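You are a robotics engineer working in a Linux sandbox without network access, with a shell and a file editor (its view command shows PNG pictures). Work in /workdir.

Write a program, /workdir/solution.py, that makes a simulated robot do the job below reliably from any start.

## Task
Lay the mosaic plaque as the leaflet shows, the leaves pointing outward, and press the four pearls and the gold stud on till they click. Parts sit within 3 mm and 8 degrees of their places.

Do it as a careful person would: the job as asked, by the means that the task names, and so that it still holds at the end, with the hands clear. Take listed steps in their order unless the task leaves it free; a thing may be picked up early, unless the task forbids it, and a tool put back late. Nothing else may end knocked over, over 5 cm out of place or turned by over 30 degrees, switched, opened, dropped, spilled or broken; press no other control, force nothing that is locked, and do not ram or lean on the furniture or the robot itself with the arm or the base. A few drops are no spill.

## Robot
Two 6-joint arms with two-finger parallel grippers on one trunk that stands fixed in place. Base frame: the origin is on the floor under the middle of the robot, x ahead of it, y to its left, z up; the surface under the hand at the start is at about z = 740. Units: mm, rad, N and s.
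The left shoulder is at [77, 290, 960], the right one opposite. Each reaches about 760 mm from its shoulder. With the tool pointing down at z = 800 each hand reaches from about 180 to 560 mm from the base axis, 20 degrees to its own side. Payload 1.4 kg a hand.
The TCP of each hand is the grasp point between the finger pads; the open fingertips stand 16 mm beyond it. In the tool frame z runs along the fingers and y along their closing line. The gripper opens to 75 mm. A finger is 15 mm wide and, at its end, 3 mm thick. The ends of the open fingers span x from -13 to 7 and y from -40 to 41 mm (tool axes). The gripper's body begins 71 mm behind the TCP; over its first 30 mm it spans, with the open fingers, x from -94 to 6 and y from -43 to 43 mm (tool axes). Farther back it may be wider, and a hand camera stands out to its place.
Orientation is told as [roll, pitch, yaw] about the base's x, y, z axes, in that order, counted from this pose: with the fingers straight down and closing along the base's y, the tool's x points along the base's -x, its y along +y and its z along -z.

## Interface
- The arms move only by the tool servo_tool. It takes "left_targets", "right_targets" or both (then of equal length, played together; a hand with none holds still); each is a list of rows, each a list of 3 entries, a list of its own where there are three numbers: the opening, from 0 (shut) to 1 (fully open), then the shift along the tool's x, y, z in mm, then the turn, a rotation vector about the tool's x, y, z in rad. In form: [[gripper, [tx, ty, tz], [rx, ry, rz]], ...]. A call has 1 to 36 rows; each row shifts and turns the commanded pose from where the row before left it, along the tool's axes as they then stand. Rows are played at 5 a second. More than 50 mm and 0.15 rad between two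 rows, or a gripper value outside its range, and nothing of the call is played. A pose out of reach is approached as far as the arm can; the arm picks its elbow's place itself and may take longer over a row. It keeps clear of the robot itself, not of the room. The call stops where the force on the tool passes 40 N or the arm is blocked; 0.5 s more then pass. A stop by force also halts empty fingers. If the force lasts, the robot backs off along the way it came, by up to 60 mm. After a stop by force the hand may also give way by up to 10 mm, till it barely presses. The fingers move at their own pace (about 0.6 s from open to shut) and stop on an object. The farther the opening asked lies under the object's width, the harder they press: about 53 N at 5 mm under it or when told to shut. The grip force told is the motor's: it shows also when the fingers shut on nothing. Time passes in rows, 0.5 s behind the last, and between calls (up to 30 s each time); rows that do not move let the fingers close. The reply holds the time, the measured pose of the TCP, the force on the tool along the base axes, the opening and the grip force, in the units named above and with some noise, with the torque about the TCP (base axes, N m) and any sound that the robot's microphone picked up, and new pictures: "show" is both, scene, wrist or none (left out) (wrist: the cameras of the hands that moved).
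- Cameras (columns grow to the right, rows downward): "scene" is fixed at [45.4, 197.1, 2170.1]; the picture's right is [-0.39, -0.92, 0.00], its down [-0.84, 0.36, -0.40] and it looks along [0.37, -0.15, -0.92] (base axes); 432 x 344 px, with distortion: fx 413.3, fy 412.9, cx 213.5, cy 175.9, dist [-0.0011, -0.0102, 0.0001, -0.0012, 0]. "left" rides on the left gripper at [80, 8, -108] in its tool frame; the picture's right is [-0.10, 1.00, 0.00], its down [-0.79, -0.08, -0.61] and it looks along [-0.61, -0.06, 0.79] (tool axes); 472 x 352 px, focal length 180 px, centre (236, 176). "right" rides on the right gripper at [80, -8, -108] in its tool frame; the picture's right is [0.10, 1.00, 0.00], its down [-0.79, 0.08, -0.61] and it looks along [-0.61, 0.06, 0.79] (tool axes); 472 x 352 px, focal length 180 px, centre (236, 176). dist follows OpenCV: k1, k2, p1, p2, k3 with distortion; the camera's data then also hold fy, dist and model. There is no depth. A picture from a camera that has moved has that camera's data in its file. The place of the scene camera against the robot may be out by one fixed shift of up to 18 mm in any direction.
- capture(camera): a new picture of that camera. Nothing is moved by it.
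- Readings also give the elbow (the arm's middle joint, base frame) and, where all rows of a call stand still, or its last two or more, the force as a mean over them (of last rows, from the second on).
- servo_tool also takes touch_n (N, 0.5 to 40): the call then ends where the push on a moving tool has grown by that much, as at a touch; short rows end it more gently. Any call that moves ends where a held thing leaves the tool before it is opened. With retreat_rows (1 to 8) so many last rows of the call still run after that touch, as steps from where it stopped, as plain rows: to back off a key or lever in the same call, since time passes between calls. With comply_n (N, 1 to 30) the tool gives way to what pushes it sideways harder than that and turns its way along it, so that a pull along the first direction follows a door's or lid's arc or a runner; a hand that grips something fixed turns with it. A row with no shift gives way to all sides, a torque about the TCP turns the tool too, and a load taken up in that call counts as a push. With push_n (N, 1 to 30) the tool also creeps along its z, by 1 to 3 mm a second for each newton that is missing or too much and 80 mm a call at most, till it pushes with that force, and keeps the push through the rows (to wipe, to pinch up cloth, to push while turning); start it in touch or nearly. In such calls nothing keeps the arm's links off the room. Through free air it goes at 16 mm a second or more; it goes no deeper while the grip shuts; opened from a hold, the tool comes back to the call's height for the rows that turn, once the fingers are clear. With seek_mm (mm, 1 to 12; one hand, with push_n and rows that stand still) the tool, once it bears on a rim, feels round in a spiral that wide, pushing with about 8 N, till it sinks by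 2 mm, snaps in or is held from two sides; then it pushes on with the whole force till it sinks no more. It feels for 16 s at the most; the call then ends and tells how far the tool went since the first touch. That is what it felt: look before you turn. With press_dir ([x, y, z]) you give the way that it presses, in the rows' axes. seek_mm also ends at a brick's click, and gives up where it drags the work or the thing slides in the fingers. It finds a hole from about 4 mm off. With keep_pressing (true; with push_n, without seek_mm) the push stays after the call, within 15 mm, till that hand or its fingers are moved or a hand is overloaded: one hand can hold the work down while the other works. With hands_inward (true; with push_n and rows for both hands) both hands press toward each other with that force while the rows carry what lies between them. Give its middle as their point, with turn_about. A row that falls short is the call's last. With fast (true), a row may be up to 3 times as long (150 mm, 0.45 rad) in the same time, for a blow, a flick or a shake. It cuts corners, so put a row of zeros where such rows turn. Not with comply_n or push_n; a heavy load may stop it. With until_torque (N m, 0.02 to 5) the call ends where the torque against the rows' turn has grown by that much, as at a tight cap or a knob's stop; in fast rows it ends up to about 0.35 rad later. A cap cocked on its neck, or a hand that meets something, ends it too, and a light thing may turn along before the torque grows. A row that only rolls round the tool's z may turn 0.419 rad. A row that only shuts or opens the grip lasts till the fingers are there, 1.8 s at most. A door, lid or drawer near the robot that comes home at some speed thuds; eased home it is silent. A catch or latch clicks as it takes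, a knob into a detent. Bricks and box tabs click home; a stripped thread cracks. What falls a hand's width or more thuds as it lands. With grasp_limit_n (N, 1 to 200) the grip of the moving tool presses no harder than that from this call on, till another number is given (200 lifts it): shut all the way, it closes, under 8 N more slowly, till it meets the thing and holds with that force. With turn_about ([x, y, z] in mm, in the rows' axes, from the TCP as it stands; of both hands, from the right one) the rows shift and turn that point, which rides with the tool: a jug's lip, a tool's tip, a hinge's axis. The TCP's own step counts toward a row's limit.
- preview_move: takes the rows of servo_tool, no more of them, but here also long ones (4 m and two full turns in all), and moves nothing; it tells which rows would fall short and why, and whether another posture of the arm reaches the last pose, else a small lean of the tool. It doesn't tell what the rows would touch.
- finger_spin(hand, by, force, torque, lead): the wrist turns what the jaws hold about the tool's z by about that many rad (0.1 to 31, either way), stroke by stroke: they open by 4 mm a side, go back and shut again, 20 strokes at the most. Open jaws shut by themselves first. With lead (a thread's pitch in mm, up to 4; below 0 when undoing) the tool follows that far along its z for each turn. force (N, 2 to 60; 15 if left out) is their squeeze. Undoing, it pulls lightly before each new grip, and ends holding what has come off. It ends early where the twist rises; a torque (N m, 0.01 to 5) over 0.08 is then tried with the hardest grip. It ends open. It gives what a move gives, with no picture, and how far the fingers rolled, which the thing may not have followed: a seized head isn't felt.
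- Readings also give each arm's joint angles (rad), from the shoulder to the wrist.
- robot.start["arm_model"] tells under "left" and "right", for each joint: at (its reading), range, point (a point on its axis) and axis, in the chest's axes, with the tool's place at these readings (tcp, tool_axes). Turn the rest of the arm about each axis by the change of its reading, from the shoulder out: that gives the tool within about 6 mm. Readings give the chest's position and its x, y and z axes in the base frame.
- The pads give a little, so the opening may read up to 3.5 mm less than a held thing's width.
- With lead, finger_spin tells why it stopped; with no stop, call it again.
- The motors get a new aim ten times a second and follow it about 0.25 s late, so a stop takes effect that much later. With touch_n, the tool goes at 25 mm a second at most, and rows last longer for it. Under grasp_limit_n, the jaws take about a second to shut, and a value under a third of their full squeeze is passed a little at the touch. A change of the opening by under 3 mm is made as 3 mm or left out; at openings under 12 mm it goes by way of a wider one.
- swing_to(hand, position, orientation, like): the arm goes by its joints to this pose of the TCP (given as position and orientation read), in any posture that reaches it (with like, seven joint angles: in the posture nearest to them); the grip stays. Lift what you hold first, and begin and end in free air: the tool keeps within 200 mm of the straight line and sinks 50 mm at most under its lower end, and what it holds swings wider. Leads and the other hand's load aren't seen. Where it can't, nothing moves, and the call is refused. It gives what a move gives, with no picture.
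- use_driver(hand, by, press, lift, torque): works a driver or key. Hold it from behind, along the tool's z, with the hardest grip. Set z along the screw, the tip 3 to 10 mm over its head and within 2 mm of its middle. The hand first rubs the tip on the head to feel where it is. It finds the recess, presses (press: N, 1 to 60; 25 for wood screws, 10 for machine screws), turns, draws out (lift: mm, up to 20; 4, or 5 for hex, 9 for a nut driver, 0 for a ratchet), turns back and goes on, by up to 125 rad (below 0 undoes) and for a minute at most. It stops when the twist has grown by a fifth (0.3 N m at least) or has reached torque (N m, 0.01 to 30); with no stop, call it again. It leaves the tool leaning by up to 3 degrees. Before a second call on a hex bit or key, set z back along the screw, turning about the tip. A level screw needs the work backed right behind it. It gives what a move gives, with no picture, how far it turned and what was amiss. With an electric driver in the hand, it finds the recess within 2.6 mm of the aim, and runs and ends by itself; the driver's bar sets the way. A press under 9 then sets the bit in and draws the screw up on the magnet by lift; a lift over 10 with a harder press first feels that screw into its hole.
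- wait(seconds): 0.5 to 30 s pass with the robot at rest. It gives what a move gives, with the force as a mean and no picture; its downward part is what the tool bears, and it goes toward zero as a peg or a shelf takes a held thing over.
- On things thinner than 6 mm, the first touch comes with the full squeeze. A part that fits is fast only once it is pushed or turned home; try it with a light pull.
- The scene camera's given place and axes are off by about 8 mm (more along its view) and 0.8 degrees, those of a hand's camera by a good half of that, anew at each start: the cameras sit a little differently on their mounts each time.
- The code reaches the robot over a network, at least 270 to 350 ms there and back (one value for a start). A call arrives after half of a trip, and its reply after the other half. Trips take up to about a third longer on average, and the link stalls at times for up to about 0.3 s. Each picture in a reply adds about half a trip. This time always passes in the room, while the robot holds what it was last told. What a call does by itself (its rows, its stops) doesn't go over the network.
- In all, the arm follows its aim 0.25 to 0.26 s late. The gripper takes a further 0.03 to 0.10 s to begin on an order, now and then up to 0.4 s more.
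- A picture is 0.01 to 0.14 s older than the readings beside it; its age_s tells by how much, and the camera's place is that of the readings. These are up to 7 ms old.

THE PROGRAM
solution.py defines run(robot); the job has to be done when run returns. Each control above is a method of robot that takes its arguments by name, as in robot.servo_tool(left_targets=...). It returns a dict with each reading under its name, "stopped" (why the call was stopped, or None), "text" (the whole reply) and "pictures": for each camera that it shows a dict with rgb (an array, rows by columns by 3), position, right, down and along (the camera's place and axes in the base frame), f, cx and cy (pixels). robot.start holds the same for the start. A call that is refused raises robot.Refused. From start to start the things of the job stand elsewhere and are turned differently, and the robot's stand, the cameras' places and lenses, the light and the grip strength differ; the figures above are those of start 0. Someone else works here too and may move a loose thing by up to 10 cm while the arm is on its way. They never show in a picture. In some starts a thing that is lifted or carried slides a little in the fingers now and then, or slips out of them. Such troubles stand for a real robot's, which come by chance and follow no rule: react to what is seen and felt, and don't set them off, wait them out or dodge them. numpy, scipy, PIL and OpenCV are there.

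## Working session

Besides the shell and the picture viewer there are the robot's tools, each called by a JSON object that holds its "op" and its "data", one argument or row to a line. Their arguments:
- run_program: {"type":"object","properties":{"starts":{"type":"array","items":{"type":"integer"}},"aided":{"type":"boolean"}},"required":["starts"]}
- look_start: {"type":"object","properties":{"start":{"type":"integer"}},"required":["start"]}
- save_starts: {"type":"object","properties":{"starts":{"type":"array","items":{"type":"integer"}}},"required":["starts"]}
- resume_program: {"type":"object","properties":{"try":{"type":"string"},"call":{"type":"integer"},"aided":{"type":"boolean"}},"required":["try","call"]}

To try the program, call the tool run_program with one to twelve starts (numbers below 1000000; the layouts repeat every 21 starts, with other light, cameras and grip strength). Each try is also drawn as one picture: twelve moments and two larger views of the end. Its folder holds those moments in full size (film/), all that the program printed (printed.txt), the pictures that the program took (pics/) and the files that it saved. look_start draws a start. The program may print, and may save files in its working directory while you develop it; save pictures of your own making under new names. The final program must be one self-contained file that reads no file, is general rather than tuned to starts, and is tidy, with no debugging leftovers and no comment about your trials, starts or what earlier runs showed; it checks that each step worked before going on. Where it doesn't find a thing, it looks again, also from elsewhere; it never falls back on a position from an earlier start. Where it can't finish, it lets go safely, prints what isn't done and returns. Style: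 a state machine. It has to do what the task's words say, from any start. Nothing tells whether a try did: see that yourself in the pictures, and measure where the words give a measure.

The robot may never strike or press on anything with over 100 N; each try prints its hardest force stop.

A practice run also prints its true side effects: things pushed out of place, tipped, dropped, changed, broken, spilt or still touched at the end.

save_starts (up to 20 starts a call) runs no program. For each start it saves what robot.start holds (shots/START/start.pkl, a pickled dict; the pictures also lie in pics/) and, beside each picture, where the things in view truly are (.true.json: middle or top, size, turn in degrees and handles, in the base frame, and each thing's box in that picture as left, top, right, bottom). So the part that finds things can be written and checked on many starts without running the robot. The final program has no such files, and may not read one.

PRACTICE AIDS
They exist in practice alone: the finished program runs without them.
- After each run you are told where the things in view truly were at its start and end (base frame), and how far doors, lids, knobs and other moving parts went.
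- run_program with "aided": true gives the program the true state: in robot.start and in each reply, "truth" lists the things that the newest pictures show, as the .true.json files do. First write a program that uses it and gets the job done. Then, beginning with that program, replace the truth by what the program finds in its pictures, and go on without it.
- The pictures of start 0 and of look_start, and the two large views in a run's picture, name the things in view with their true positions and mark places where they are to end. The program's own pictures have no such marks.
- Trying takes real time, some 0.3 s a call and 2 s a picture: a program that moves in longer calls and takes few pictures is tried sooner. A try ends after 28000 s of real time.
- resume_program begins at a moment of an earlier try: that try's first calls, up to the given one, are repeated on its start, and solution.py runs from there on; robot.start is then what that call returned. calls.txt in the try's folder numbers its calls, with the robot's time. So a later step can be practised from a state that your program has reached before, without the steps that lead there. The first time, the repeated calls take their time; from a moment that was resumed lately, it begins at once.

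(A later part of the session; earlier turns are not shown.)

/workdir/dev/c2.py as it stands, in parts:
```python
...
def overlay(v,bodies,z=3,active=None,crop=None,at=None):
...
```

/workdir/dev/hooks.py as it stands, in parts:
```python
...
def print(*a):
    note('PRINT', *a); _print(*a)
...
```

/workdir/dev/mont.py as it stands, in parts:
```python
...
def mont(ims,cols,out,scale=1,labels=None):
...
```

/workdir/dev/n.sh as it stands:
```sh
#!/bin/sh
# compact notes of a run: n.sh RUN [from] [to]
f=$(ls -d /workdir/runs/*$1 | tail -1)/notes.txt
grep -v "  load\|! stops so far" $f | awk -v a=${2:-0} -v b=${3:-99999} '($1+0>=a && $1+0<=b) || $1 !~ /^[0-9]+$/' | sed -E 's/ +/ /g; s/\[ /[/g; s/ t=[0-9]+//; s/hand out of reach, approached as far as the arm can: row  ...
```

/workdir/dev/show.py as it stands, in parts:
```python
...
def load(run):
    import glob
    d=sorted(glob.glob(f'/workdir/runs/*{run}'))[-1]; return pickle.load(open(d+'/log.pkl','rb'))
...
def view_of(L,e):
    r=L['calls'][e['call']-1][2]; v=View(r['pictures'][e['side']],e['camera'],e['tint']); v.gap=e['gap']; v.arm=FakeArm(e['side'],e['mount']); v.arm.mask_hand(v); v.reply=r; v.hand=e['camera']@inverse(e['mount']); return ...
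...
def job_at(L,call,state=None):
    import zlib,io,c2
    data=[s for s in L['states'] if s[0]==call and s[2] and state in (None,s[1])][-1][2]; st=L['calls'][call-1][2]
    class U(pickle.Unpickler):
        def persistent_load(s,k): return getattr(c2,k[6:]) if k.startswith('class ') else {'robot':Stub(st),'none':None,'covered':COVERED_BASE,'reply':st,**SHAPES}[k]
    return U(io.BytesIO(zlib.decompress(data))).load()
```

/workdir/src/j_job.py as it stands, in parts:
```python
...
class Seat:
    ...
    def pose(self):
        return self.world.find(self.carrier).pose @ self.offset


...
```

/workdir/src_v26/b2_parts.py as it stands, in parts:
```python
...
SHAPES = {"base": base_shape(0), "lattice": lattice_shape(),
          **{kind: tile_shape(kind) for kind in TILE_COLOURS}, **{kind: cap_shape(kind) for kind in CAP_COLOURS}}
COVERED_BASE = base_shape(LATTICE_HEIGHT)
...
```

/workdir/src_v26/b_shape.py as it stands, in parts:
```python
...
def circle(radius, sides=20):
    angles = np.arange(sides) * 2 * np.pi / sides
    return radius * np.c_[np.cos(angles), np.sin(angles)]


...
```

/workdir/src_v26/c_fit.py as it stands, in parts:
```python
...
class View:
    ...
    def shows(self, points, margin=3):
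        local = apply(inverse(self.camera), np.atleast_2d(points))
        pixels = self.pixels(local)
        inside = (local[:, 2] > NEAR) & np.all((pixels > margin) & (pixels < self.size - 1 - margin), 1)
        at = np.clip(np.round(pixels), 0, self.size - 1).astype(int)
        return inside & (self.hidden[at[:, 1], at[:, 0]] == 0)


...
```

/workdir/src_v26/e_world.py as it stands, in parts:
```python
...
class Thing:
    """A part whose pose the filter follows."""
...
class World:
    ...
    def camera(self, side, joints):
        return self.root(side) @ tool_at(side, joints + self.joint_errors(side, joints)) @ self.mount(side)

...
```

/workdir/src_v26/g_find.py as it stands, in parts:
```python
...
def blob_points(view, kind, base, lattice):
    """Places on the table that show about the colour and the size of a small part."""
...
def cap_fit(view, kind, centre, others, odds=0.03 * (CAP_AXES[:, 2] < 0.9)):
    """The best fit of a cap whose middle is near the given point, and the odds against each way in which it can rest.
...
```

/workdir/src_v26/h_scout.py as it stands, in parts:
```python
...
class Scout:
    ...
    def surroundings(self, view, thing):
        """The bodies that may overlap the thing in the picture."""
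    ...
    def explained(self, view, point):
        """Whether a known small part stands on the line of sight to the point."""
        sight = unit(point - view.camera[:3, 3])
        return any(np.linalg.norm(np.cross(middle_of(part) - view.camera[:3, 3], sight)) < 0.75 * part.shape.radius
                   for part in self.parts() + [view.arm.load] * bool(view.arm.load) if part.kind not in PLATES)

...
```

{"op": "run_program", "data": {
  "starts": [14,22,29,2,5,7]
}}

```text
start 14: the program ran to its end; ended at 750 s after 151 calls; force stops 0; side effects: none; picture: runs/027_start14/film.png
truly, at the start (base frame, mm): plaque base middle [501.0, 28.0, 755.0], turned -8.0 degrees; mosaic lattice middle [595.0, 290.0, 762.0], turned -90.0 degrees; daisy tile middle [527.0, -217.0, 756.0], turned 7.0 degrees; daisy tile middle [386.0, -290.0, 748.0], turned -106.0 degrees; daisy tile middle [591.0, -321.0, 756.0], turned -3.0 degrees; daisy tile middle [593.0, -151.0, 756.0], turned -7.0 degrees; leaf tile middle [461.0, -151.0, 756.0], turned -178.0 degrees; leaf tile middle [527.0, -349.0, 756.0], turned -92.0 degrees; leaf tile middle [688.0, -370.0, 756.0], turned 12.0 degrees; leaf tile middle [659.0, -217.0, 756.0], turned -95.0 degrees; clover tile middle [332.0, -172.0, 748.0], turned 87.0 degrees; clover tile middle [413.0, -360.0, 753.0], turned 174.0 degrees; clover tile middle [527.0, -151.0, 756.0], turned -84.0 degrees; clover tile middle [593.0, -217.0, 756.0], turned 180.0 degrees; pegged tile middle [527.0, -283.0, 760.0], turned -91.0 degrees; corner pearl middle [458.0, 368.0, 755.0], turned 180.0 degrees
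truly, at the end (base frame, mm): plaque base middle [565.0, 50.0, 755.0], turned -9.0 degrees; mosaic lattice middle [503.0, 21.0, 760.0], turned 172.0 degrees; daisy tile middle [527.0, -217.0, 756.0], turned 7.0 degrees; daisy tile middle [386.0, -290.0, 748.0], turned -106.0 degrees; daisy tile middle [591.0, -321.0, 756.0], turned -3.0 degrees; daisy tile middle [593.0, -151.0, 756.0], turned -7.0 degrees; leaf tile middle [461.0, -151.0, 756.0], turned -178.0 degrees; leaf tile middle [527.0, -349.0, 756.0], turned -92.0 degrees; leaf tile middle [688.0, -370.0, 756.0], turned 12.0 degrees; leaf tile middle [659.0, -217.0, 756.0], turned -95.0 degrees; clover tile middle [332.0, -172.0, 748.0], turned 87.0 degrees; clover tile middle [413.0, -360.0, 753.0], turned 174.0 degrees; clover tile middle [527.0, -151.0, 756.0], turned -84.0 degrees; clover tile middle [593.0, -217.0, 756.0], turned 180.0 degrees; dome stud middle [672.0, -121.0, 755.0], turned -140.0 degrees; lattice board middle [560.0, 290.0, 750.0], turned -90.0 degrees
find_plaque: the plaque is not to be seen
find_plaque: the plaque is not to be seen
find_plaque: the plaque is not to be seen
find_plaque: the plaque is not to be seen
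find_plaque: the plaque is not to be seen
find_plaque: the plaque is not to be seen
find_plaque: the plaque is not to be seen
find_plaque: the plaque is not to be seen
find_plaque: the plaque is not to be seen
find_plaque: the plaque is not to be seen
find_plaque: the plaque is not to be seen
find_plaque: the plaque is not to be seen
find_plaque: the plaque is not to be seen
find_plaque: the plaque is not to be seen
find_plaque: the plaque is not to be seen
find_plaque: the plaque is not to be seen
find_plaque: the plaque is not to be seen
find_plaque: the plaque is not to be seen
find_plaque: the plaque is not to be seen
find_plaque: the plaque is not to be seen
find_plaque: the plaque is not to be seen
find_plaque: the plaque is not to be seen
find_plaque: the plaque is not to be seen
release: the lattice does not sit on the base
Not laid: lattice, pearl, pearl, pearl, pearl, pegged, daisy, daisy, daisy, daisy, leaf, leaf, leaf, leaf, clover, clover, clover, clover, stud
calls 151 views 122 cpu 78

start 22: the program ran to its end; ended at 2606 s after 530 calls; force stops 0; side effects: none; picture: runs/027_start22/film.png
truly, at the start (base frame, mm): plaque base middle [507.0, 74.0, 755.0], turned -93.0 degrees; mosaic lattice middle [593.0, 345.0, 762.0], turned -83.0 degrees; daisy tile middle [527.0, -167.0, 756.0], turned 7.0 degrees; daisy tile middle [415.0, -307.0, 753.0], turned 145.0 degrees; daisy tile middle [673.0, -270.0, 756.0], turned -114.0 degrees; daisy tile middle [593.0, -101.0, 756.0], turned -7.0 degrees; leaf tile middle [363.0, -144.0, 748.0], turned 61.0 degrees; leaf tile middle [527.0, -299.0, 756.0], turned -92.0 degrees; leaf tile middle [593.0, -233.0, 756.0], turned -85.0 degrees; leaf tile middle [669.0, -126.0, 756.0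], turned -109.0 degrees; clover tile middle [461.0, -167.0, 756.0], turned -84.0 degrees; clover tile middle [350.0, -229.0, 748.0], turned 16.0 degrees; clover tile middle [527.0, -101.0, 756.0], turned -84.0 degrees; clover tile middle [593.0, -167.0, 756.0], turned 180.0 degrees; pegged tile middle [527.0, -233.0, 760.0], turned -91.0 degrees; corner pearl middle [447.0, 405.0, 755.0], turned -173.0 degrees
truly, at the end (base frame, mm): plaque base middle [512.0, 75.0, 755.0], turned -93.0 degrees; mosaic lattice middle [512.0, 74.0, 760.0], turned -93.0 degrees; daisy tile middle [480.0, 47.0, 766.0], turned -3.0 degrees; daisy tile middle [543.0, 103.0, 766.0], turned -93.0 degrees; daisy tile middle [484.0, 106.0, 766.0], turned -93.0 degrees; daisy tile middle [540.0, 43.0, 766.0], turned -3.0 degrees; leaf tile middle [508.0, 15.0, 766.0], turned 177.0 degrees; leaf tile middle [452.0, 78.0, 766.0], turned 87.0 degrees; leaf tile middle [515.0, 134.0, 766.0], turned -3.0 degrees; leaf tile middle [571.0, 71.0, 766.0], turned -93.0 degrees; clover tile middle [574.0, 131.0, 766.0], turned -3.0 degrees; clover tile middle [568.0, 12.0, 766.0], turned 87.0 degrees; clover tile middle [449.0, 19.0, 766.0], turned -93.0 degrees; clover tile middle [456.0, 137.0, 766.0], turned 177.0 degrees; pegged tile middle [513.0, 74.0, 770.0], turned -93.0 degrees; corner pearl middle [598.0, 152.0, 771.0], turned 153.0 degrees
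carry: injected drop
set_down: injected drop
set_down: injected drop
grasp: the fingers do not get down beside the pearl
grasp: the fingers do not get down beside the pearl
grasp: the fingers do not get down beside the pearl
grasp: the fingers do not get down beside the pearl
approach: the pearl is not where it was
grasp: the fingers do not get down beside the pearl
grasp: the fingers do not get down beside the pearl
recover: the right arm stopped: out of reach
approach: the pearl is not where it was
carry: injected drop
grasp: the fingers do not get down beside the pearl
grasp: the fingers do not get down beside the pearl
grasp: the hand does not get to the pearl
grasp: the fingers do not get down beside the pearl
recover: the right arm stopped: out of reach
grasp: the fingers do not get down beside the pearl
grasp: the fingers do not get down beside the pearl
grasp: the fingers do not get down beside the pearl
grasp: the fingers do not get down beside the pearl
set_down: injected drop
carry: injected drop
approach: the pegged is not where it was
approach: the daisy is not where it was
The plaque is laid.
calls 530 views 371 cpu 263

start 29: the program ran to its end; ended at 987 s after 187 calls; force stops 0; side effects: none; picture: runs/027_start29/film.png
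truly, at the start (base frame, mm): plaque base middle [451.0, 148.0, 755.0], turned -8.0 degrees; mosaic lattice middle [545.0, 390.0, 762.0], turned -90.0 degrees; daisy tile middle [477.0, -117.0, 756.0], turned 7.0 degrees; daisy tile middle [338.0, -244.0, 748.0], turned -25.0 degrees; daisy tile middle [543.0, -249.0, 756.0], turned 8.0 degrees; daisy tile middle [543.0, -51.0, 756.0], turned -7.0 degrees; leaf tile middle [244.0, -68.0, 748.0], turned 65.0 degrees; leaf tile middle [477.0, -249.0, 756.0], turned -92.0 degrees; leaf tile middle [543.0, -183.0, 756.0], turned -85.0 degrees; leaf tile middle [609.0, -117.0, 756.0], turned -95.0 degrees; clover tile middle [406.0, -81.0, 756.0], turned -180.0 degrees; clover tile middle [411.0, -249.0, 756.0], turned -179.0 degrees; clover tile middle [427.0, -11.0, 755.0], turned 167.0 degrees; clover tile middle [543.0, -117.0, 756.0], turned 180.0 degrees; pegged tile middle [634.0, -254.0, 760.0], turned 62.0 degrees; corner pearl middle [429.0, 467.0, 755.0], turned 46.0 degrees
truly, at the end (base frame, mm): plaque base middle [451.0, 148.0, 755.0], turned -8.0 degrees; mosaic lattice middle [451.0, 148.0, 760.0], turned 172.0 degrees; daisy tile middle [477.0, -117.0, 756.0], turned 7.0 degrees; daisy tile middle [338.0, -244.0, 748.0], turned -25.0 degrees; daisy tile middle [543.0, -249.0, 756.0], turned 8.0 degrees; daisy tile middle [543.0, -51.0, 756.0], turned -7.0 degrees; leaf tile middle [244.0, -68.0, 748.0], turned 65.0 degrees; leaf tile middle [477.0, -249.0, 756.0], turned -92.0 degrees; leaf tile middle [543.0, -183.0, 756.0], turned -85.0 degrees; leaf tile middle [609.0, -117.0, 756.0], turned -95.0 degrees; clover tile middle [406.0, -81.0, 756.0], turned -180.0 degrees; clover tile middle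 [411.0, -249.0, 756.0], turned -179.0 degrees; clover tile middle [427.0, -11.0, 755.0], turned 167.0 degrees; clover tile middle [543.0, -117.0, 756.0], turned 180.0 degrees; pegged tile middle [634.0, -254.0, 760.0], turned 62.0 degrees; corner pearl middle [380.0, 240.0, 771.0], turned 2.0 degrees
carry: injected drop
set_down: injected drop
Not laid: pearl, pegged, daisy, daisy, daisy, daisy, leaf, leaf, leaf, leaf, clover, clover, clover, clover, stud
calls 187 views 146 cpu 85

start 2: the program ran to its end; ended at 1498 s after 298 calls; force stops 0; side effects: none; picture: runs/027_start2/film.png
truly, at the start (base frame, mm): plaque base middle [407.0, 136.0, 755.0], turned 102.0 degrees; mosaic lattice middle [545.0, 390.0, 762.0], turned -90.0 degrees; daisy tile middle [477.0, -117.0, 756.0], turned 7.0 degrees; daisy tile middle [411.0, -183.0, 756.0], turned 0.0 degrees; daisy tile middle [596.0, -265.0, 756.0], turned -4.0 degrees; daisy tile middle [543.0, -51.0, 756.0], turned -7.0 degrees; leaf tile middle [368.0, -43.0, 754.0], turned -149.0 degrees; leaf tile middle [493.0, -257.0, 756.0], turned -83.0 degrees; leaf tile middle [543.0, -183.0, 756.0], turned -85.0 degrees; leaf tile middle [624.0, -109.0, 756.0], turned -164.0 degrees; clover tile middle [275.0, -126.0, 748.0], turned -139.0 degrees; clover tile middle [411.0, -249.0, 756.0], turned -179.0 degrees; clover tile middle [477.0, -51.0, 756.0], turned -84.0 degrees; clover tile middle [543.0, -117.0, 756.0], turned 180.0 degrees; pegged tile middle [629.0, -187.0, 760.0], turned 104.0 degrees; corner pearl middle [428.0, 454.0, 755.0], turned -165.0 degrees
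truly, at the end (base frame, mm): plaque base middle [407.0, 136.0, 755.0], turned 102.0 degrees; mosaic lattice middle [406.0, 136.0, 760.0], turned -168.0 degrees; daisy tile middle [477.0, -117.0, 756.0], turned 7.0 degrees; daisy tile middle [411.0, -183.0, 756.0], turned 0.0 degrees; daisy tile middle [596.0, -265.0, 756.0], turned -4.0 degrees; daisy tile middle [543.0, -51.0, 756.0], turned -7.0 degrees; leaf tile middle [368.0, -43.0, 754.0], turned -149.0 degrees; leaf tile middle [493.0, -257.0, 756.0], turned -83.0 degrees; leaf tile middle [543.0, -183.0, 756.0], turned -85.0 degrees; leaf tile middle [624.0, -109.0, 756.0], turned -164.0 degrees; clover tile middle [275.0, -126.0, 748.0], turned -139.0 degrees; clover tile middle [411.0, -249.0, 756.0], turned -179.0 degrees; clover tile middle [477.0, -51.0, 756.0], turned -84.0 degrees; clover tile middle [543.0, -117.0, 756.0], turned 180.0 degrees; pegged tile middle [629.0, -187.0, 760.0], turned 104.0 degrees; corner pearl middle [477.0, 180.0, 765.0], turned -148.0 degrees
carry: injected drop
insert: the pearl does not go in
carry: injected drop
carry: injected drop
grasp: the fingers do not get down beside the pearl
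carry: injected drop
carry: injected drop
find_dropped: the left arm stopped: out of reach
carry: injected drop
Not laid: pearl, pegged, daisy, daisy, daisy, daisy, leaf, leaf, leaf, leaf, clover, clover, clover, clover, stud
calls 298 views 208 cpu 144

start 5: the program ran to its end; ended at 1531 s after 321 calls; force stops 0; side effects: none; picture: runs/027_start5/film.png
truly, at the start (base frame, mm): plaque base middle [415.0, -10.0, 755.0], turned -179.0 degrees; mosaic lattice middle [545.0, 240.0, 762.0], turned -90.0 degrees; daisy tile middle [477.0, -267.0, 756.0], turned 7.0 degrees; daisy tile middle [411.0, -333.0, 756.0], turned 0.0 degrees; daisy tile middle [525.0, -411.0, 756.0], turned 46.0 degrees; daisy tile middle [624.0, -432.0, 756.0], turned -93.0 degrees; leaf tile middle [259.0, -191.0, 748.0], turned 117.0 degrees; leaf tile middle [655.0, -346.0, 753.0], turned -109.0 degrees; leaf tile middle [543.0, -333.0, 756.0], turned -85.0 degrees; leaf tile middle [627.0, -261.0, 756.0], turned -84.0 degrees; clover tile middle [411.0, -267.0, 756.0], turned -84.0 degrees; clover tile middle [395.0, -423.0, 756.0], turned 135.0 degrees; clover tile middle [477.0, -201.0, 756.0], turned -84.0 degrees; clover tile middle [543.0, -267.0, 756.0], turned 180.0 degrees; pegged tile middle [338.0, -314.0, 752.0], turned -179.0 degrees; corner pearl middle [408.0, 318.0, 755.0], turned 180.0 degrees
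truly, at the end (base frame, mm): plaque base middle [415.0, -10.0, 755.0], turned -179.0 degrees; mosaic lattice middle [416.0, -9.0, 760.0], turned -89.0 degrees; daisy tile middle [446.0, -39.0, 766.0], turned 1.0 degrees; daisy tile middle [385.0, 20.0, 766.0], turned 91.0 degrees; daisy tile middle [444.0, 21.0, 766.0], turned 91.0 degrees; daisy tile middle [386.0, -40.0, 766.0], turned 1.0 degrees; leaf tile middle [417.0, -69.0, 766.0], turned -179.0 degrees; leaf tile middle [356.0, -11.0, 766.0], turned 91.0 degrees; leaf tile middle [475.0, -8.0, 766.0], turned -89.0 degrees; leaf tile middle [414.0, 50.0, 766.0], turned 1.0 degrees; clover tile middle [354.0, 49.0, 766.0], turned 1.0 degrees; clover tile middle [476.0, -67.0, 766.0], turned -179.0 degrees; clover tile middle [473.0, 51.0, 766.0], turned -89.0 degrees; clover tile middle [357.0, -70.0, 766.0], turned -179.0 degrees; pegged tile middle [415.0, -9.0, 770.0], turned -179.0 degrees; corner pearl middle [332.0, 71.0, 771.0], turned 140.0 degrees
carry: injected drop
carry: injected drop
carry: injected drop
set_down: injected drop
carry: injected drop
carry: injected drop
The plaque is laid.
calls 321 views 214 cpu 125

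start 7: the program ran to its end; ended at 1925 s after 389 calls; force stops 0; side effects: none; picture: runs/027_start7/film.png
truly, at the start (base frame, mm): plaque base middle [394.0, 47.0, 755.0], turned -3.0 degrees; mosaic lattice middle [597.0, 287.0, 762.0], turned -89.0 degrees; daisy tile middle [527.0, -217.0, 756.0], turned 7.0 degrees; daisy tile middle [386.0, -312.0, 748.0], turned 112.0 degrees; daisy tile middle [593.0, -349.0, 756.0], turned 8.0 degrees; daisy tile middle [625.0, -143.0, 756.0], turned 87.0 degrees; leaf tile middle [317.0, -124.0, 748.0], turned 51.0 degrees; leaf tile middle [681.0, -295.0, 756.0], turned -105.0 degrees; leaf tile middle [593.0, -283.0, 756.0], turned -85.0 degrees; leaf tile middle [692.0, -216.0, 756.0], turned -71.0 degrees; clover tile middle [344.0, -237.0, 748.0], turned 170.0 degrees; clover tile middle [501.0, -358.0, 756.0], turned -122.0 degrees; clover tile middle [527.0, -151.0, 756.0], turned -84.0 degrees; clover tile middle [593.0, -217.0, 756.0], turned 180.0 degrees; pegged tile middle [527.0, -283.0, 760.0], turned -91.0 degrees; corner pearl middle [473.0, 375.0, 755.0], turned -106.0 degrees
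truly, at the end (base frame, mm): plaque base middle [394.0, 47.0, 755.0], turned -3.0 degrees; mosaic lattice middle [394.0, 47.0, 760.0], turned -93.0 degrees; daisy tile middle [422.0, 16.0, 766.0], turned -3.0 degrees; daisy tile middle [365.0, 78.0, 766.0], turned 177.0 degrees; daisy tile middle [425.0, 75.0, 766.0], turned 87.0 degrees; daisy tile middle [363.0, 19.0, 766.0], turned 87.0 degrees; leaf tile middle [396.0, 106.0, 766.0], turned -3.0 degrees; leaf tile middle [391.0, -12.0, 766.0], turned 177.0 degrees; leaf tile middle [453.0, 44.0, 766.0], turned -93.0 degrees; leaf tile middle [334.0, 50.0, 766.0], turned 87.0 degrees; clover tile middle [332.0, -9.0, 766.0], turned 178.0 degrees; clover tile middle [451.0, -15.0, 766.0], turned -93.0 degrees; clover tile middle [456.0, 104.0, 766.0], turned -93.0 degrees; clover tile middle [337.0, 109.0, 766.0], turned 177.0 degrees; pegged tile middle [394.0, 48.0, 770.0], turned -2.0 degrees; corner pearl middle [308.0, -31.0, 771.0], turned -151.0 degrees
carry: injected drop
set_down: injected drop
carry: injected drop
grasp: the pearl has gone out of sight
approach: the pearl is not where it was
approach: the pearl is not where it was
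approach: the pearl is not where it was
approach: the pearl is not where it was
set_down: injected drop
set_down: injected drop
set_down: injected drop
The plaque is laid.
calls 389 views 267 cpu 179
```

```bash
cd /workdir/dev && W=330 ./n.sh 027_start14 24 50; W=400 ./n.sh 027_start14 130 152; python3 show.py 027_start14 27,30,31,32,33,34,37,38,39 1.1
```

```text
26 None: approa<27 grasp<28 carry<30 find_p<32 {35 PRINT find_plaque: the plaque is not to be seen} recove<35 carry<36 find_p<37 {40 PRINT find_plaque: the plaque is not to be seen} recove<40 carry<41 find_p<42 {45 PRINT find_plaque: the plaque is not to be seen} recove<45 carry<46 find_p<47 {50 PRINT find_plaque: the plaque is 

 {130 PRINT find_plaque: the plaque is not to be seen} recove<130 carry<131 find_p<132 {135 PRINT find_plaque: the plaque is not to be seen} recove<135 carry<136 find_p<137 {140 PRINT find_plaque: the plaque is not to be seen} recove<140 carry<141 find_p<142 {145 PRINT find_plaque: the plaque is not to be seen} recove<145 carry<146 insert<147 {149 lower 0 [-1.4 -0.5 4.3 -0. ]} releas<149 {150 PRIN
```

View /workdir/v/a.png

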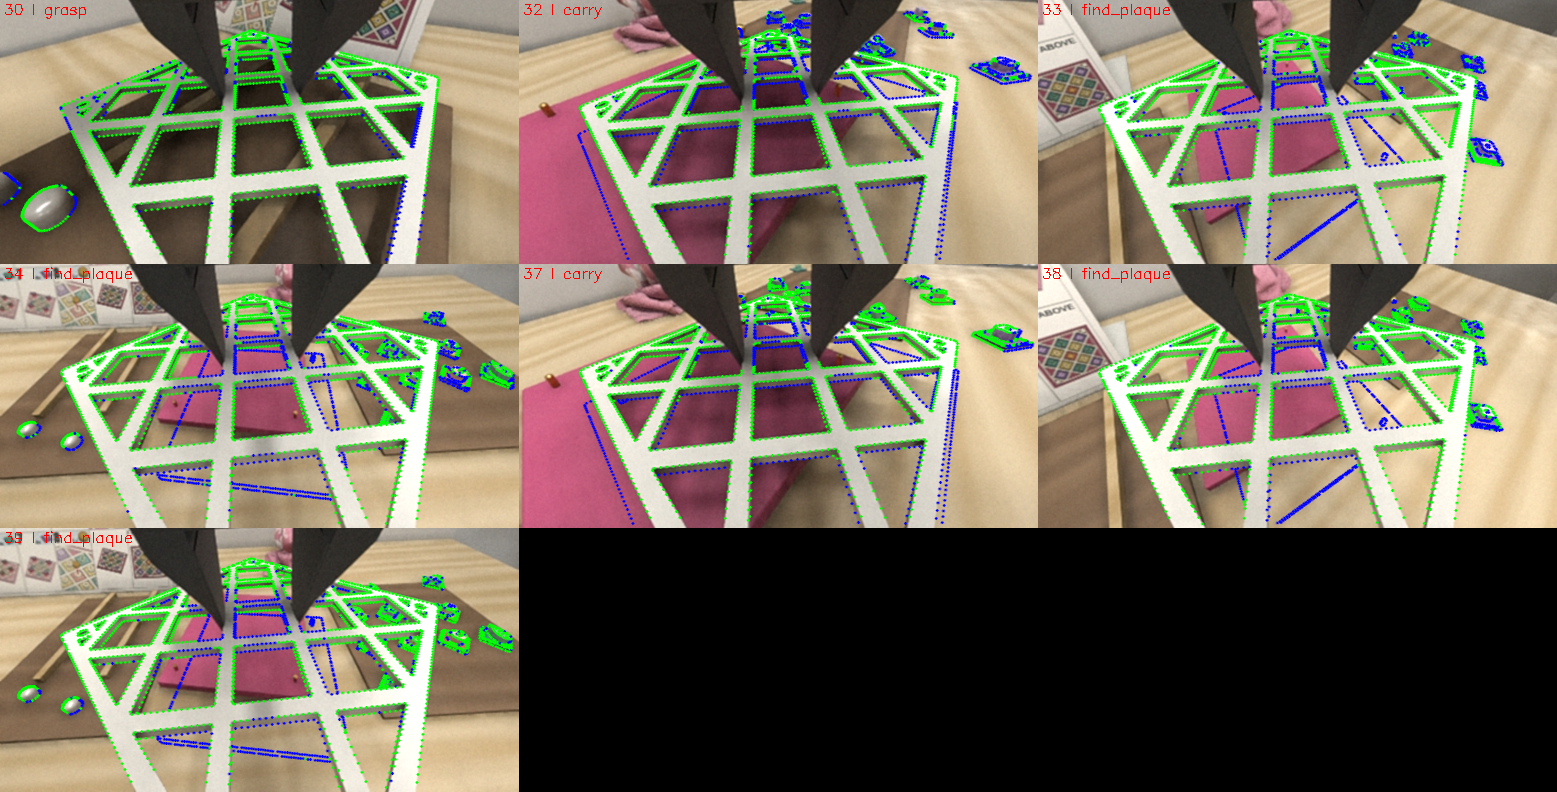

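```bash
cd /workdir/dev && cat > t98.py <<'E'
from show import *
L=load('027_start14')
for e in L['views']:
    if e['call']>=26:
        b=[(P,f) for k,P,f in e['parts'] if k=='base'][0]
        if b[1] or e['call'] in (32,142): print(e['call'],e['state'],b[0][:3,3],b[1],[k for k,P,f in e['parts'] if f])
E
python3 t98.py; python3 show.py 027_start14 142,146,147,148,149,150 1.1
```

```text
32 carry [493.43  27.82 758.  ] False []
142 carry [493.22  28.02 758.  ] False ['leaf']
147 carry [493.19  27.92 758.  ] True ['base', 'leaf']
```

View /workdir/v/a.png

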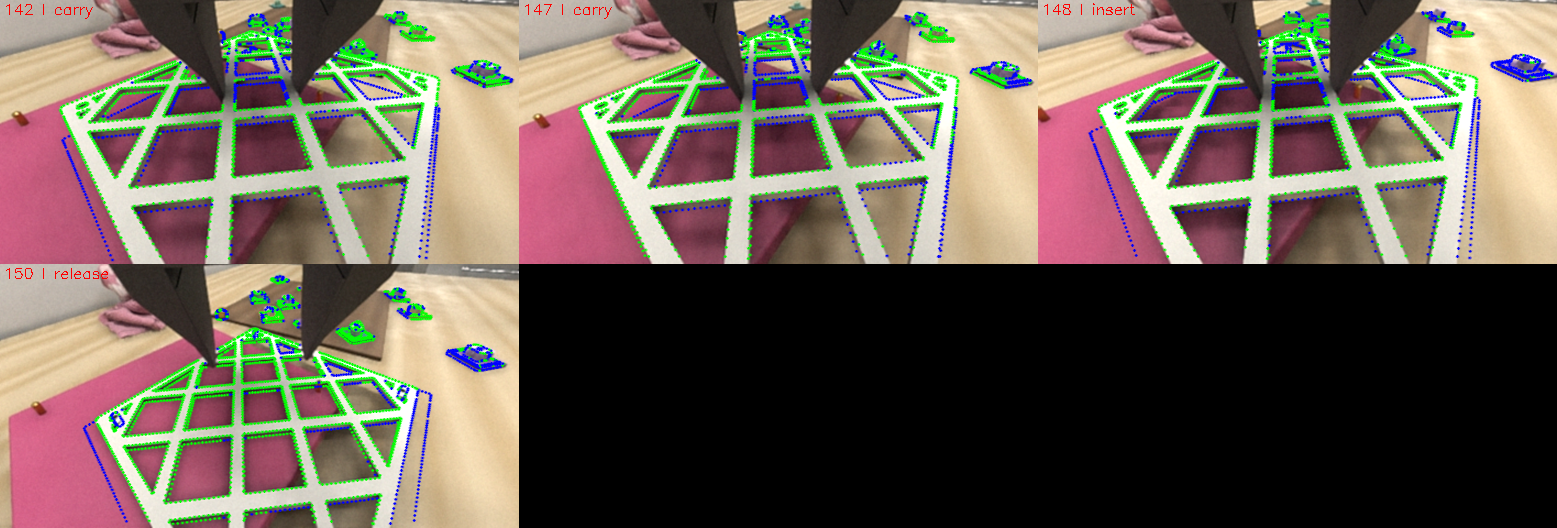

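```bash
cd /workdir/dev && W=260 ./n.sh 027_start29 60 122 | grep -v "^$"; W=260 ./n.sh 027_start2 95 225 | grep -v "^$" | tail -32
```

```text
 {60 review pearl [432. 463. 756.] k0 m0.14 }
60 pearl: examin<60 {61 review pearl [432. 463. 756.] k0 m0.31 }
61 pearl: approa<61 {62 review pearl [432. 463. 756.] k0 m0.33 } grasp<62 carry<64 {65 DROP pearl share 0.19 [431. 462. 792.]} {67 PRINT carry: injected drop} recove<67
70 pearl: find_d<70
70 pearl: examin<70 {71 review pearl [430. 462. 756.] k0 m0.16 }
71 pearl: examin<71 {72 review pearl [430. 462. 756.] k0 m0.33 }
72 pearl: approa<72 {73 review pearl [430. 462. 756.] k0 m0.36 } grasp<73 carry<75 insert<76 {78 lower 0 [-1.5 0.4 5.7 -0. ]} {81 lower 1 [1. 0.6 0.3 -0.1]} press<81 {82 ! heard: snap} releas<83
84 pearl: examin<84 {85 review pearl [364. 347. 748.] k6 m0.19 }
85 pearl: examin<85 {86 review pearl [364. 347. 748.] k6 m0.39 }
86 pearl: approa<86 {87 review pearl [364. 347. 748.] k6 m0.54 } grasp<87 carry<89 set_do<89 {90 DROP pearl share 0.45 [386. 207. 802.]} {92 PRINT set_down: injected drop} recove<92
95 pearl: find_d<95
98 pearl: search<98
100 pearl: search>100
101 pearl: search>101
103 pearl: search<103
104 pearl: search<104
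106 pearl: search>106
108 pearl: search<108
109 pearl: search<109
110 pearl: search<110
111 pearl: search<111
113 pearl: search>113
114 pearl: search>114
116 pearl: search<116
118 pearl: search>118
119 pearl: search>119
121 pearl: search<121
141 pearl: find_d<141
144 pearl: examin<144 {145 review pearl [357. 343. 748.] k0 m0.17 }
145 pearl: examin<145 {146 review pearl [357. 343. 748.] k0 m0.22 }
146 pearl: approa<146 {147 review pearl [357. 343. 748.] k0 m0.26 } grasp<147 carry<151 insert<152 {154 lower 0 [0.6 -0.6 6.7 -0.1]} {157 lower 1 [0.2 1. 1.6 0. ]} press<157 {159 ! heard: snap} releas<160
161 pearl: examin<161 {162 review pearl [596. 154. 748.] k5 m0.04 }
162 pearl: examin<162 {164 review pearl [596. 154. 748.] k5 m0.19 }
164 pearl: examin<164 {165 review pearl [596. 154. 748.] k5 m0.13 }
165 pearl: examin<165 {167 review pearl [596. 154. 748.] k5 m0.14 }
167 pearl: approa<167 {169 review pearl [596. 154. 748.] k5 m0.08 } grasp<169 carry<171 set_do<171
175 pearl: find_d<175 {176 ! left (row 20: joint 4 at its end (1 is at the shoulder); short by 7.0 mm and 0.035 rad)} {176 PRINT find_dropped: the left arm stopped: out of reach} recove<176
177 pearl: examin<177 {178 review pearl [299. -197. 740.] k0 m0.12 }
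178 pearl: examin<178 {179 review pearl [300. -197. 748.] k0 m0.24 }
179 pearl: approa<179 {180 review pearl [300. -197. 748.] k0 m0.35 } grasp<180 carry<182 {183 DROP pearl share 0.33 [298. -192. 788.]} {185 PRINT carry: injected drop} recove<185
188 pearl: find_d<188
189 pearl: examin<190 {192 review pearl [298. -196. 743.] k0 m0.21 }
192 pearl: approa<192 {193 review pearl [297. -192. 748.] k0 m0.26 } grasp<193 carry<195 insert<196 {198 lower 0 [-0. -0. 1.8 0.1]} press<198 {199 ! heard: snap} releas<200
201 pearl: examin<201 {202 review pearl [357. -26. 746.] k14 m0.06 }
202 pearl: examin<202 {204 review pearl [357. -27. 746.] k14 m0.06 }
204 pearl: search<204
206 pearl: search<206
207 pearl: search<207
208 pearl: search<208
209 pearl: search<209
211 pearl: search>211
213 pearl: search<213
215 pearl: search>215
216 pearl: search>216
218 pearl: search<218
220 pearl: search>220
221 pearl: search>221
223 pearl: search<223
225 pearl: search>225
```

View /workdir/runs/027_start29/film.png

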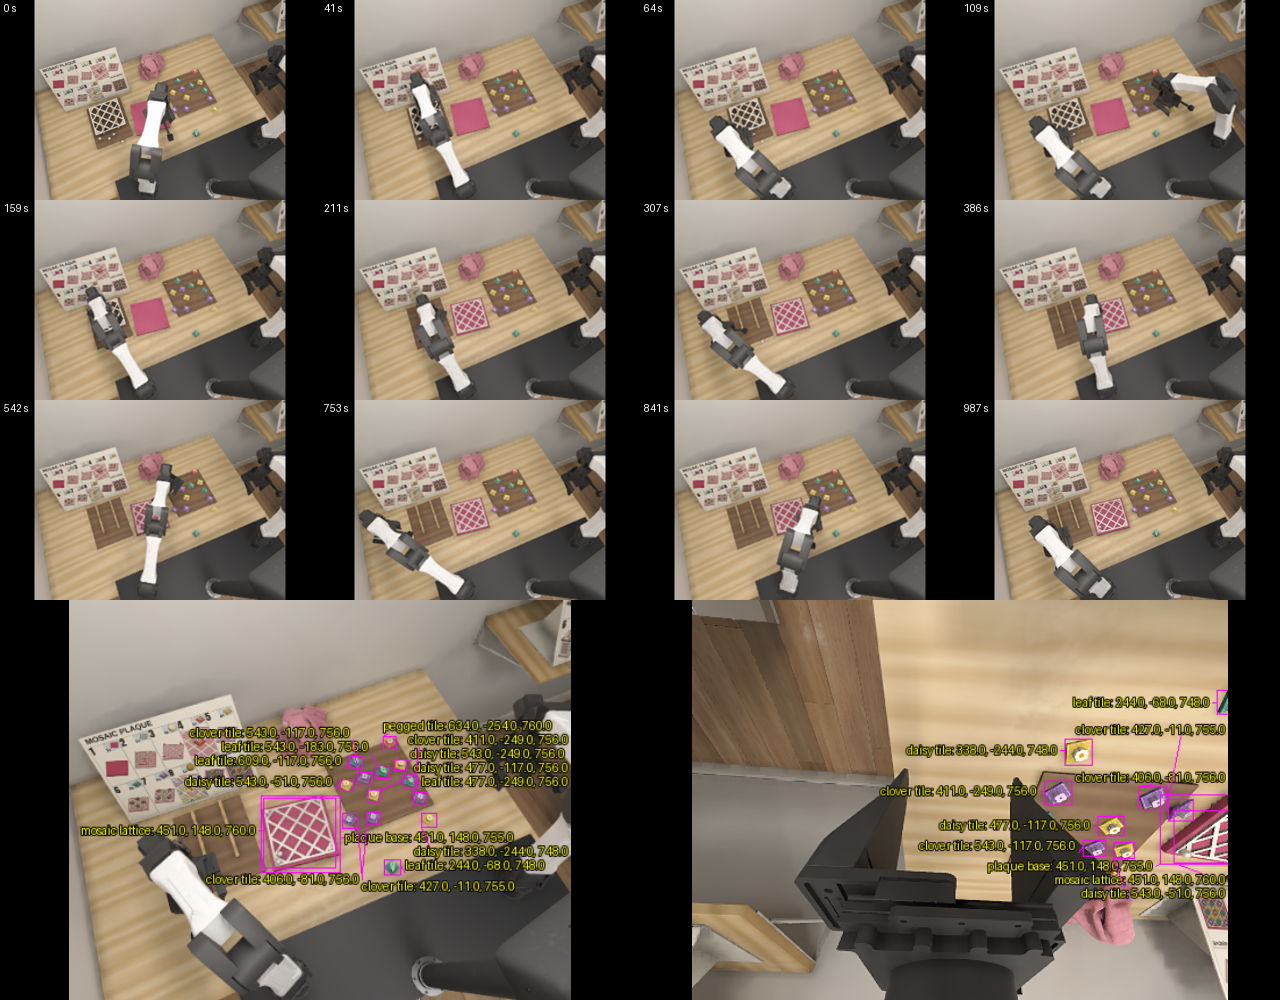

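```bash
cd /workdir/dev && cat > t99.py <<'E'
from show import *
ims=[];lab=[]
for run,calls,q in (('027_start29',(95,96,97,98,104,108),(386,207,760)),('027_start2',(202,204,206,207,208,209),(357,-27,746))):
    L=load(run)
    for e in L['views']:
        if e['call'] in calls:
            v=view_of(L,e); q=np.array(q,float); d=np.linalg.norm(q-v.camera[:3,3]); ims.append(overlay(v,[],d/70,crop=400,at=q)); lab.append('%s %d'%(run[-2:],e['call']))
mont(ims,4,'v/a.png',1,lab)
E
python3 t99.py
```

```text
(no output)
```

View /workdir/v/a.png

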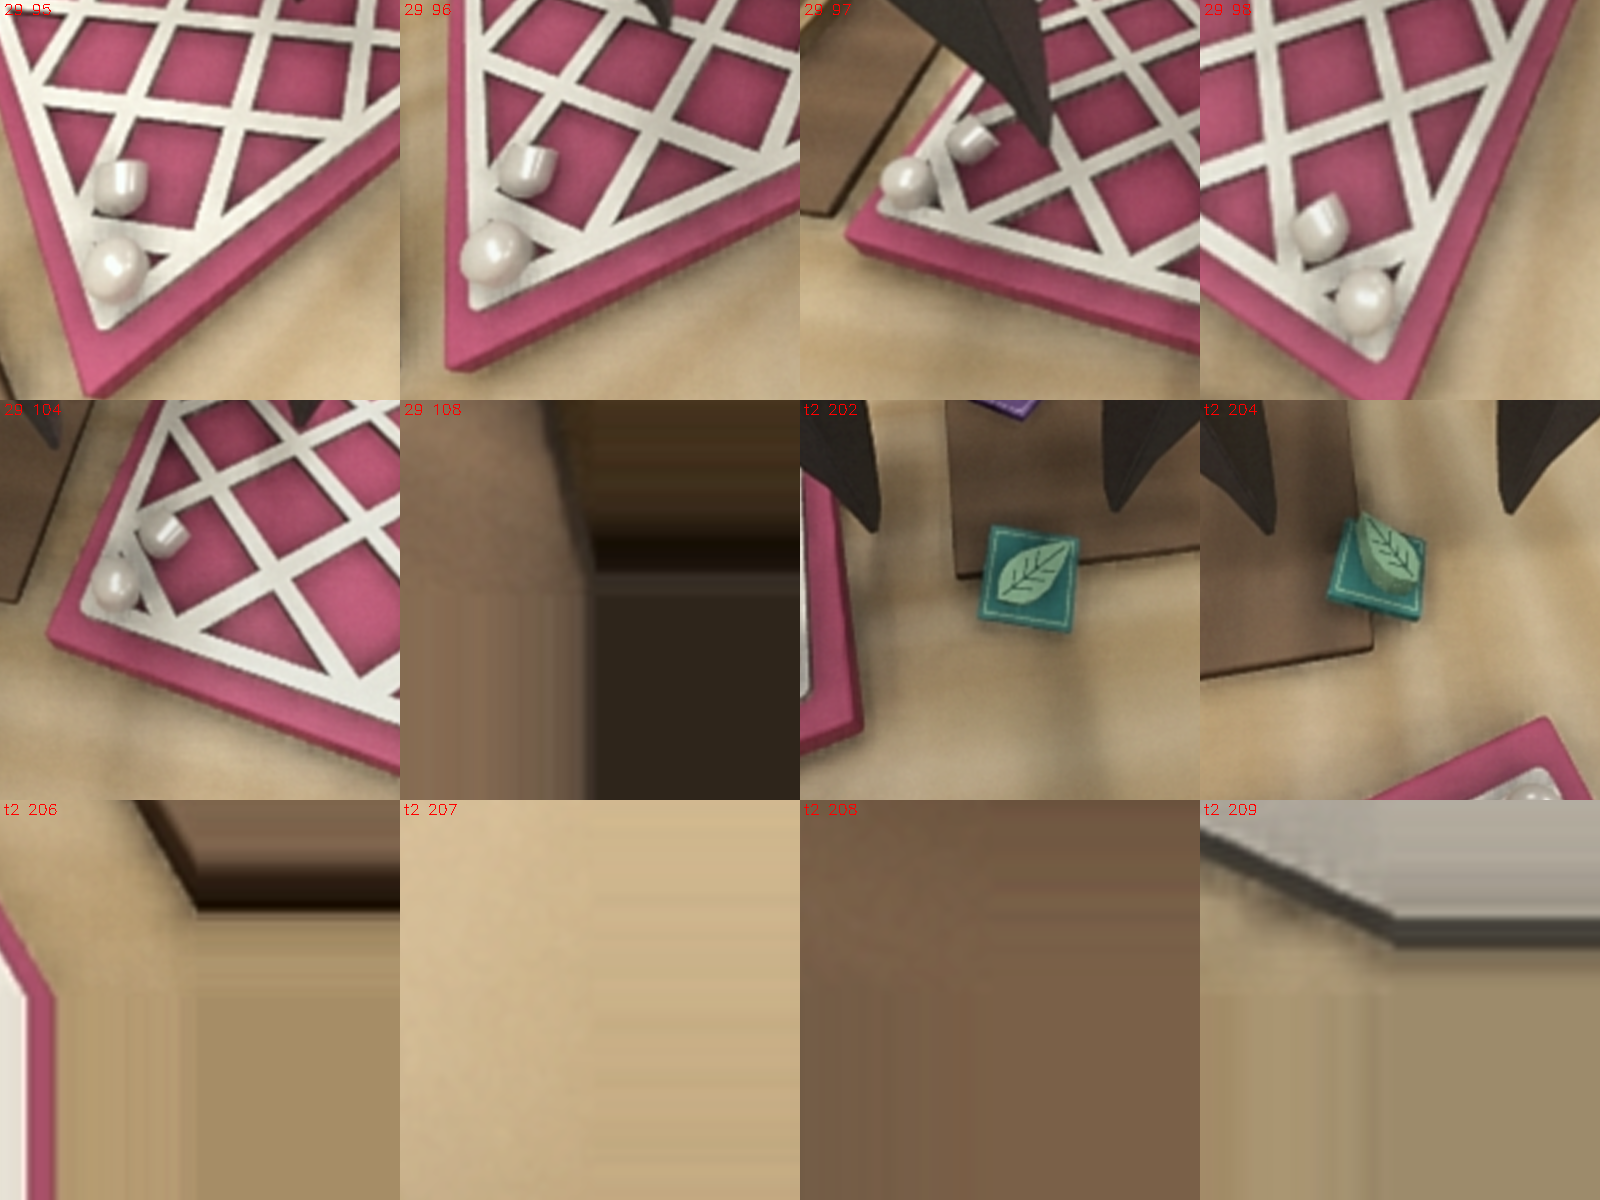

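```bash
cd /workdir/dev && cat > t100.py <<'E'
from show import *
ims=[];lab=[]
def cases():
  for run,c0,c1,q in (('027_start29',93,187,(386,207,765)),('027_start2',100,298,(470,180,765))):
    L=load(run); j=job_at(L,[s[0] for s in L['states'] if s[1]=='choose' and s[0]>=c0][0],'choose'); n=0
    for e in L['views']:
        if c0<=e['call']<=c1 and not e['load']:
            v=view_of(L,e); v.arm.load=None; q=np.array(q,float); d=np.linalg.norm(q-v.camera[:3,3])
            if d>290 or not v.shows(q+np.c_[circle(11,8),np.zeros(8)]).all(): continue
            n+=1
            if n>12: break
            parts=[Thing(kk,P) for kk,P,_ in e['parts']]; j.scout.parts=lambda:parts
            base=next((t for t in parts if t.kind=='base'),None); lat=next((t for t in parts if t.kind=='lattice'),None); base.shape=COVERED_BASE
            yield run,e,v,j,q,d,base,lat
if __name__=='__main__':
  for run,e,v,j,q,d,base,lat in cases():
    B=[p for p in blob_points(v,'pearl',base,lat) if np.linalg.norm(p-q)<22 and not j.scout.explained(v,p)]
    out=[]; bodies=[]
    for p in B:
        f,o=cap_fit(v,'pearl',p,j.scout.surroundings(v,Thing('pearl',pose(p)))); out+=[p.round(),'%.2f n%d k%d'%(f.score,f.count,o.argmin())]; bodies=[(SHAPES['pearl'],f.pose,1)]
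    print(run,e['call'],e['state'],int(d),*out)
    ims.append(overlay(v,bodies,d/50,crop=200,at=q)); lab.append('%d'%e['call'])
  mont(ims,8,'v/a.png',1,lab)
E
python3 t100.py; grep -n "DROP" ../runs/027_start2/notes.txt
```

```text
027_start29 95 recover 193
027_start29 96 find_dropped 184 [402. 222. 766.] 0.29 n16 k0
027_start29 97 find_dropped 202 [401. 220. 766.] 0.32 n18 k0
027_start29 98 find_dropped 237
027_start29 104 search 178
027_start29 127 search 179
027_start29 128 search 218
027_start29 129 search 253 [402. 221. 766.] 0.60 n28 k7
027_start29 130 search 178
027_start29 133 search 277
027_start29 150 search 178
027_start29 152 examine 157
027_start2 121 approach 261
027_start2 129 recover 283
027_start2 141 recover 201 [466. 186. 766.] 0.37 n24 k0
027_start2 142 find_dropped 193 [467. 185. 766.] 0.17 n40 k15
027_start2 143 find_dropped 183 [467. 184. 766.] 0.60 n39 k0
027_start2 144 find_dropped 270 [469. 186. 766.] 0.53 n20 k0
027_start2 161 release 204 [467. 185. 766.] 0.45 n23 k0
027_start2 167 examine 203 [473. 182. 766.] 0.39 n23 k0
027_start2 206 search 186 [467. 184. 766.] 0.51 n35 k4
027_start2 238 search 234 [467. 185. 766.] 0.50 n24 k0
027_start2 252 search 212 [466. 183. 766.] 0.52 n33 k0
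027_start2 253 search 186 [466. 184. 766.] 0.64 n30 k0
29:43 DROP pearl share 0.88 [502.  88. 792.]
82:82 DROP pearl share 0.70 [493. 162. 794.]
96:96 DROP pearl share 0.32 [417. 406. 793.]
136:124 DROP pearl share 0.02 [357. 343. 776.]
153:136 DROP pearl share 0.72 [470. 184. 797.]
217:183 DROP pearl share 0.33 [ 298. -192.  788.]
```

View /workdir/v/a.png

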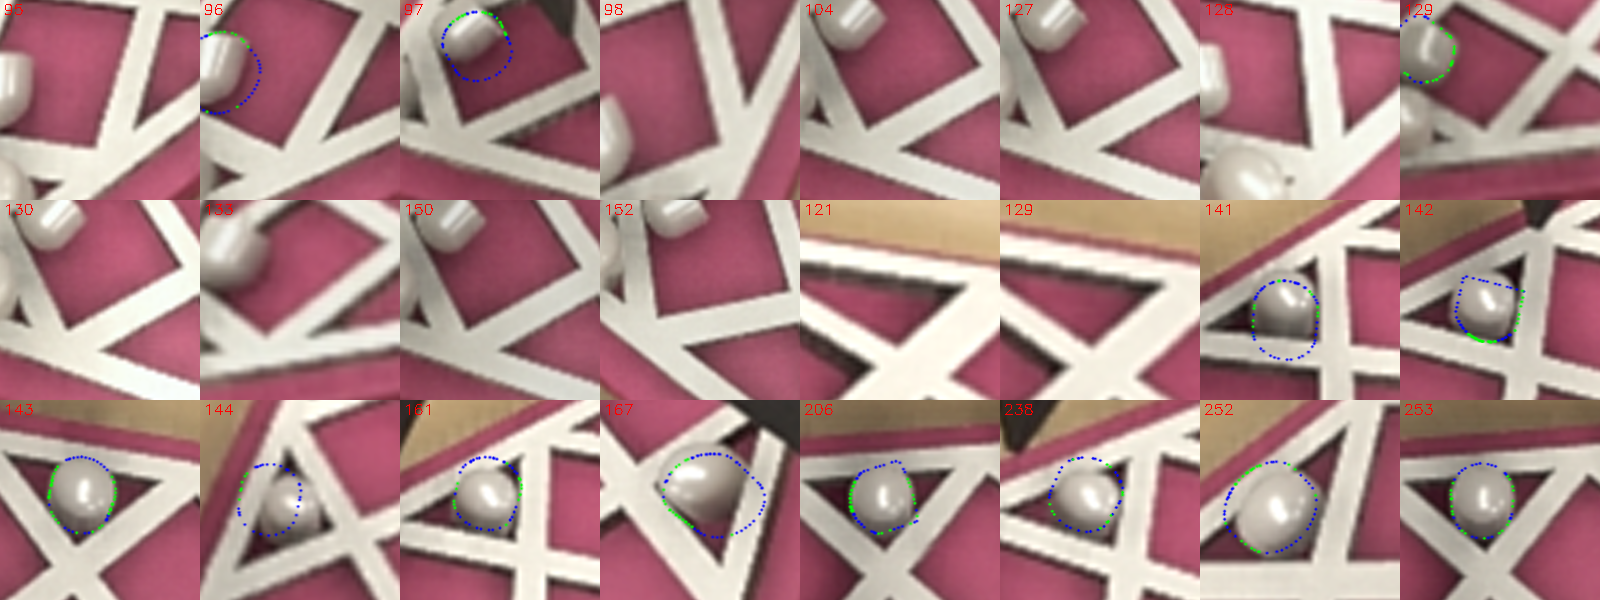

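```bash
cd /workdir && for d in runs/02[0-5]_* runs/01[5-9]_*; do [ -f $d/notes.txt ] && { n=$(grep -i "left the\|leaves the\|slipp\|no longer\|has left\|thud" $d/notes.txt | cut -c1-110 | head -4 | tr '\n' '|'); [ -n "$n" ] && echo "$d $n"; }; done; ls -d runs/02[0-5]_* runs/01[5-9]_* | wc -l; grep -h "PRINT" runs/02[3-5]_*/notes.txt | sed 's/^[0-9]* PRINT //' | sort | uniq -c | sort -rn | head -20
```

```text
runs/021_start2 96 ! stopped in row 8 (left hand): the held thing left the tool; the commanded pose is now the measured one|96 PRINT insert: the left arm stopped: stopped in row 8 (left hand): the held thing left the tool; the command|
37
     41 choose: no grasp for the stud
     25 approach: the stud is not where it was
     19 approach: the pearl is not where it was
     16 grasp: the fingers do not get down beside the stud
     16 The plaque is laid.
      4 Not laid: stud
      3 press: the stud did not click on
      3 insert: the stud does not go in
      3 grasp: the fingers do not get down beside the pearl
      3 approach: the daisy is not where it was
      2 press: the pearl did not click on
      2 insert: the pearl does not go in
      2 insert: the leaf does not go in
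      2 grasp: the stud has gone out of sight
      2 grasp: the right arm does not reach [ 684. -118.  768.]
      2 grasp: the right arm does not reach [ 683. -119.  771.]
      2 grasp: the grasp missed the leaf
      2 carry: the right arm stopped: out of reach
      1 inspect: a daisy tile does not sit in its cell
      1 insert: the right arm does not reach far enough
```

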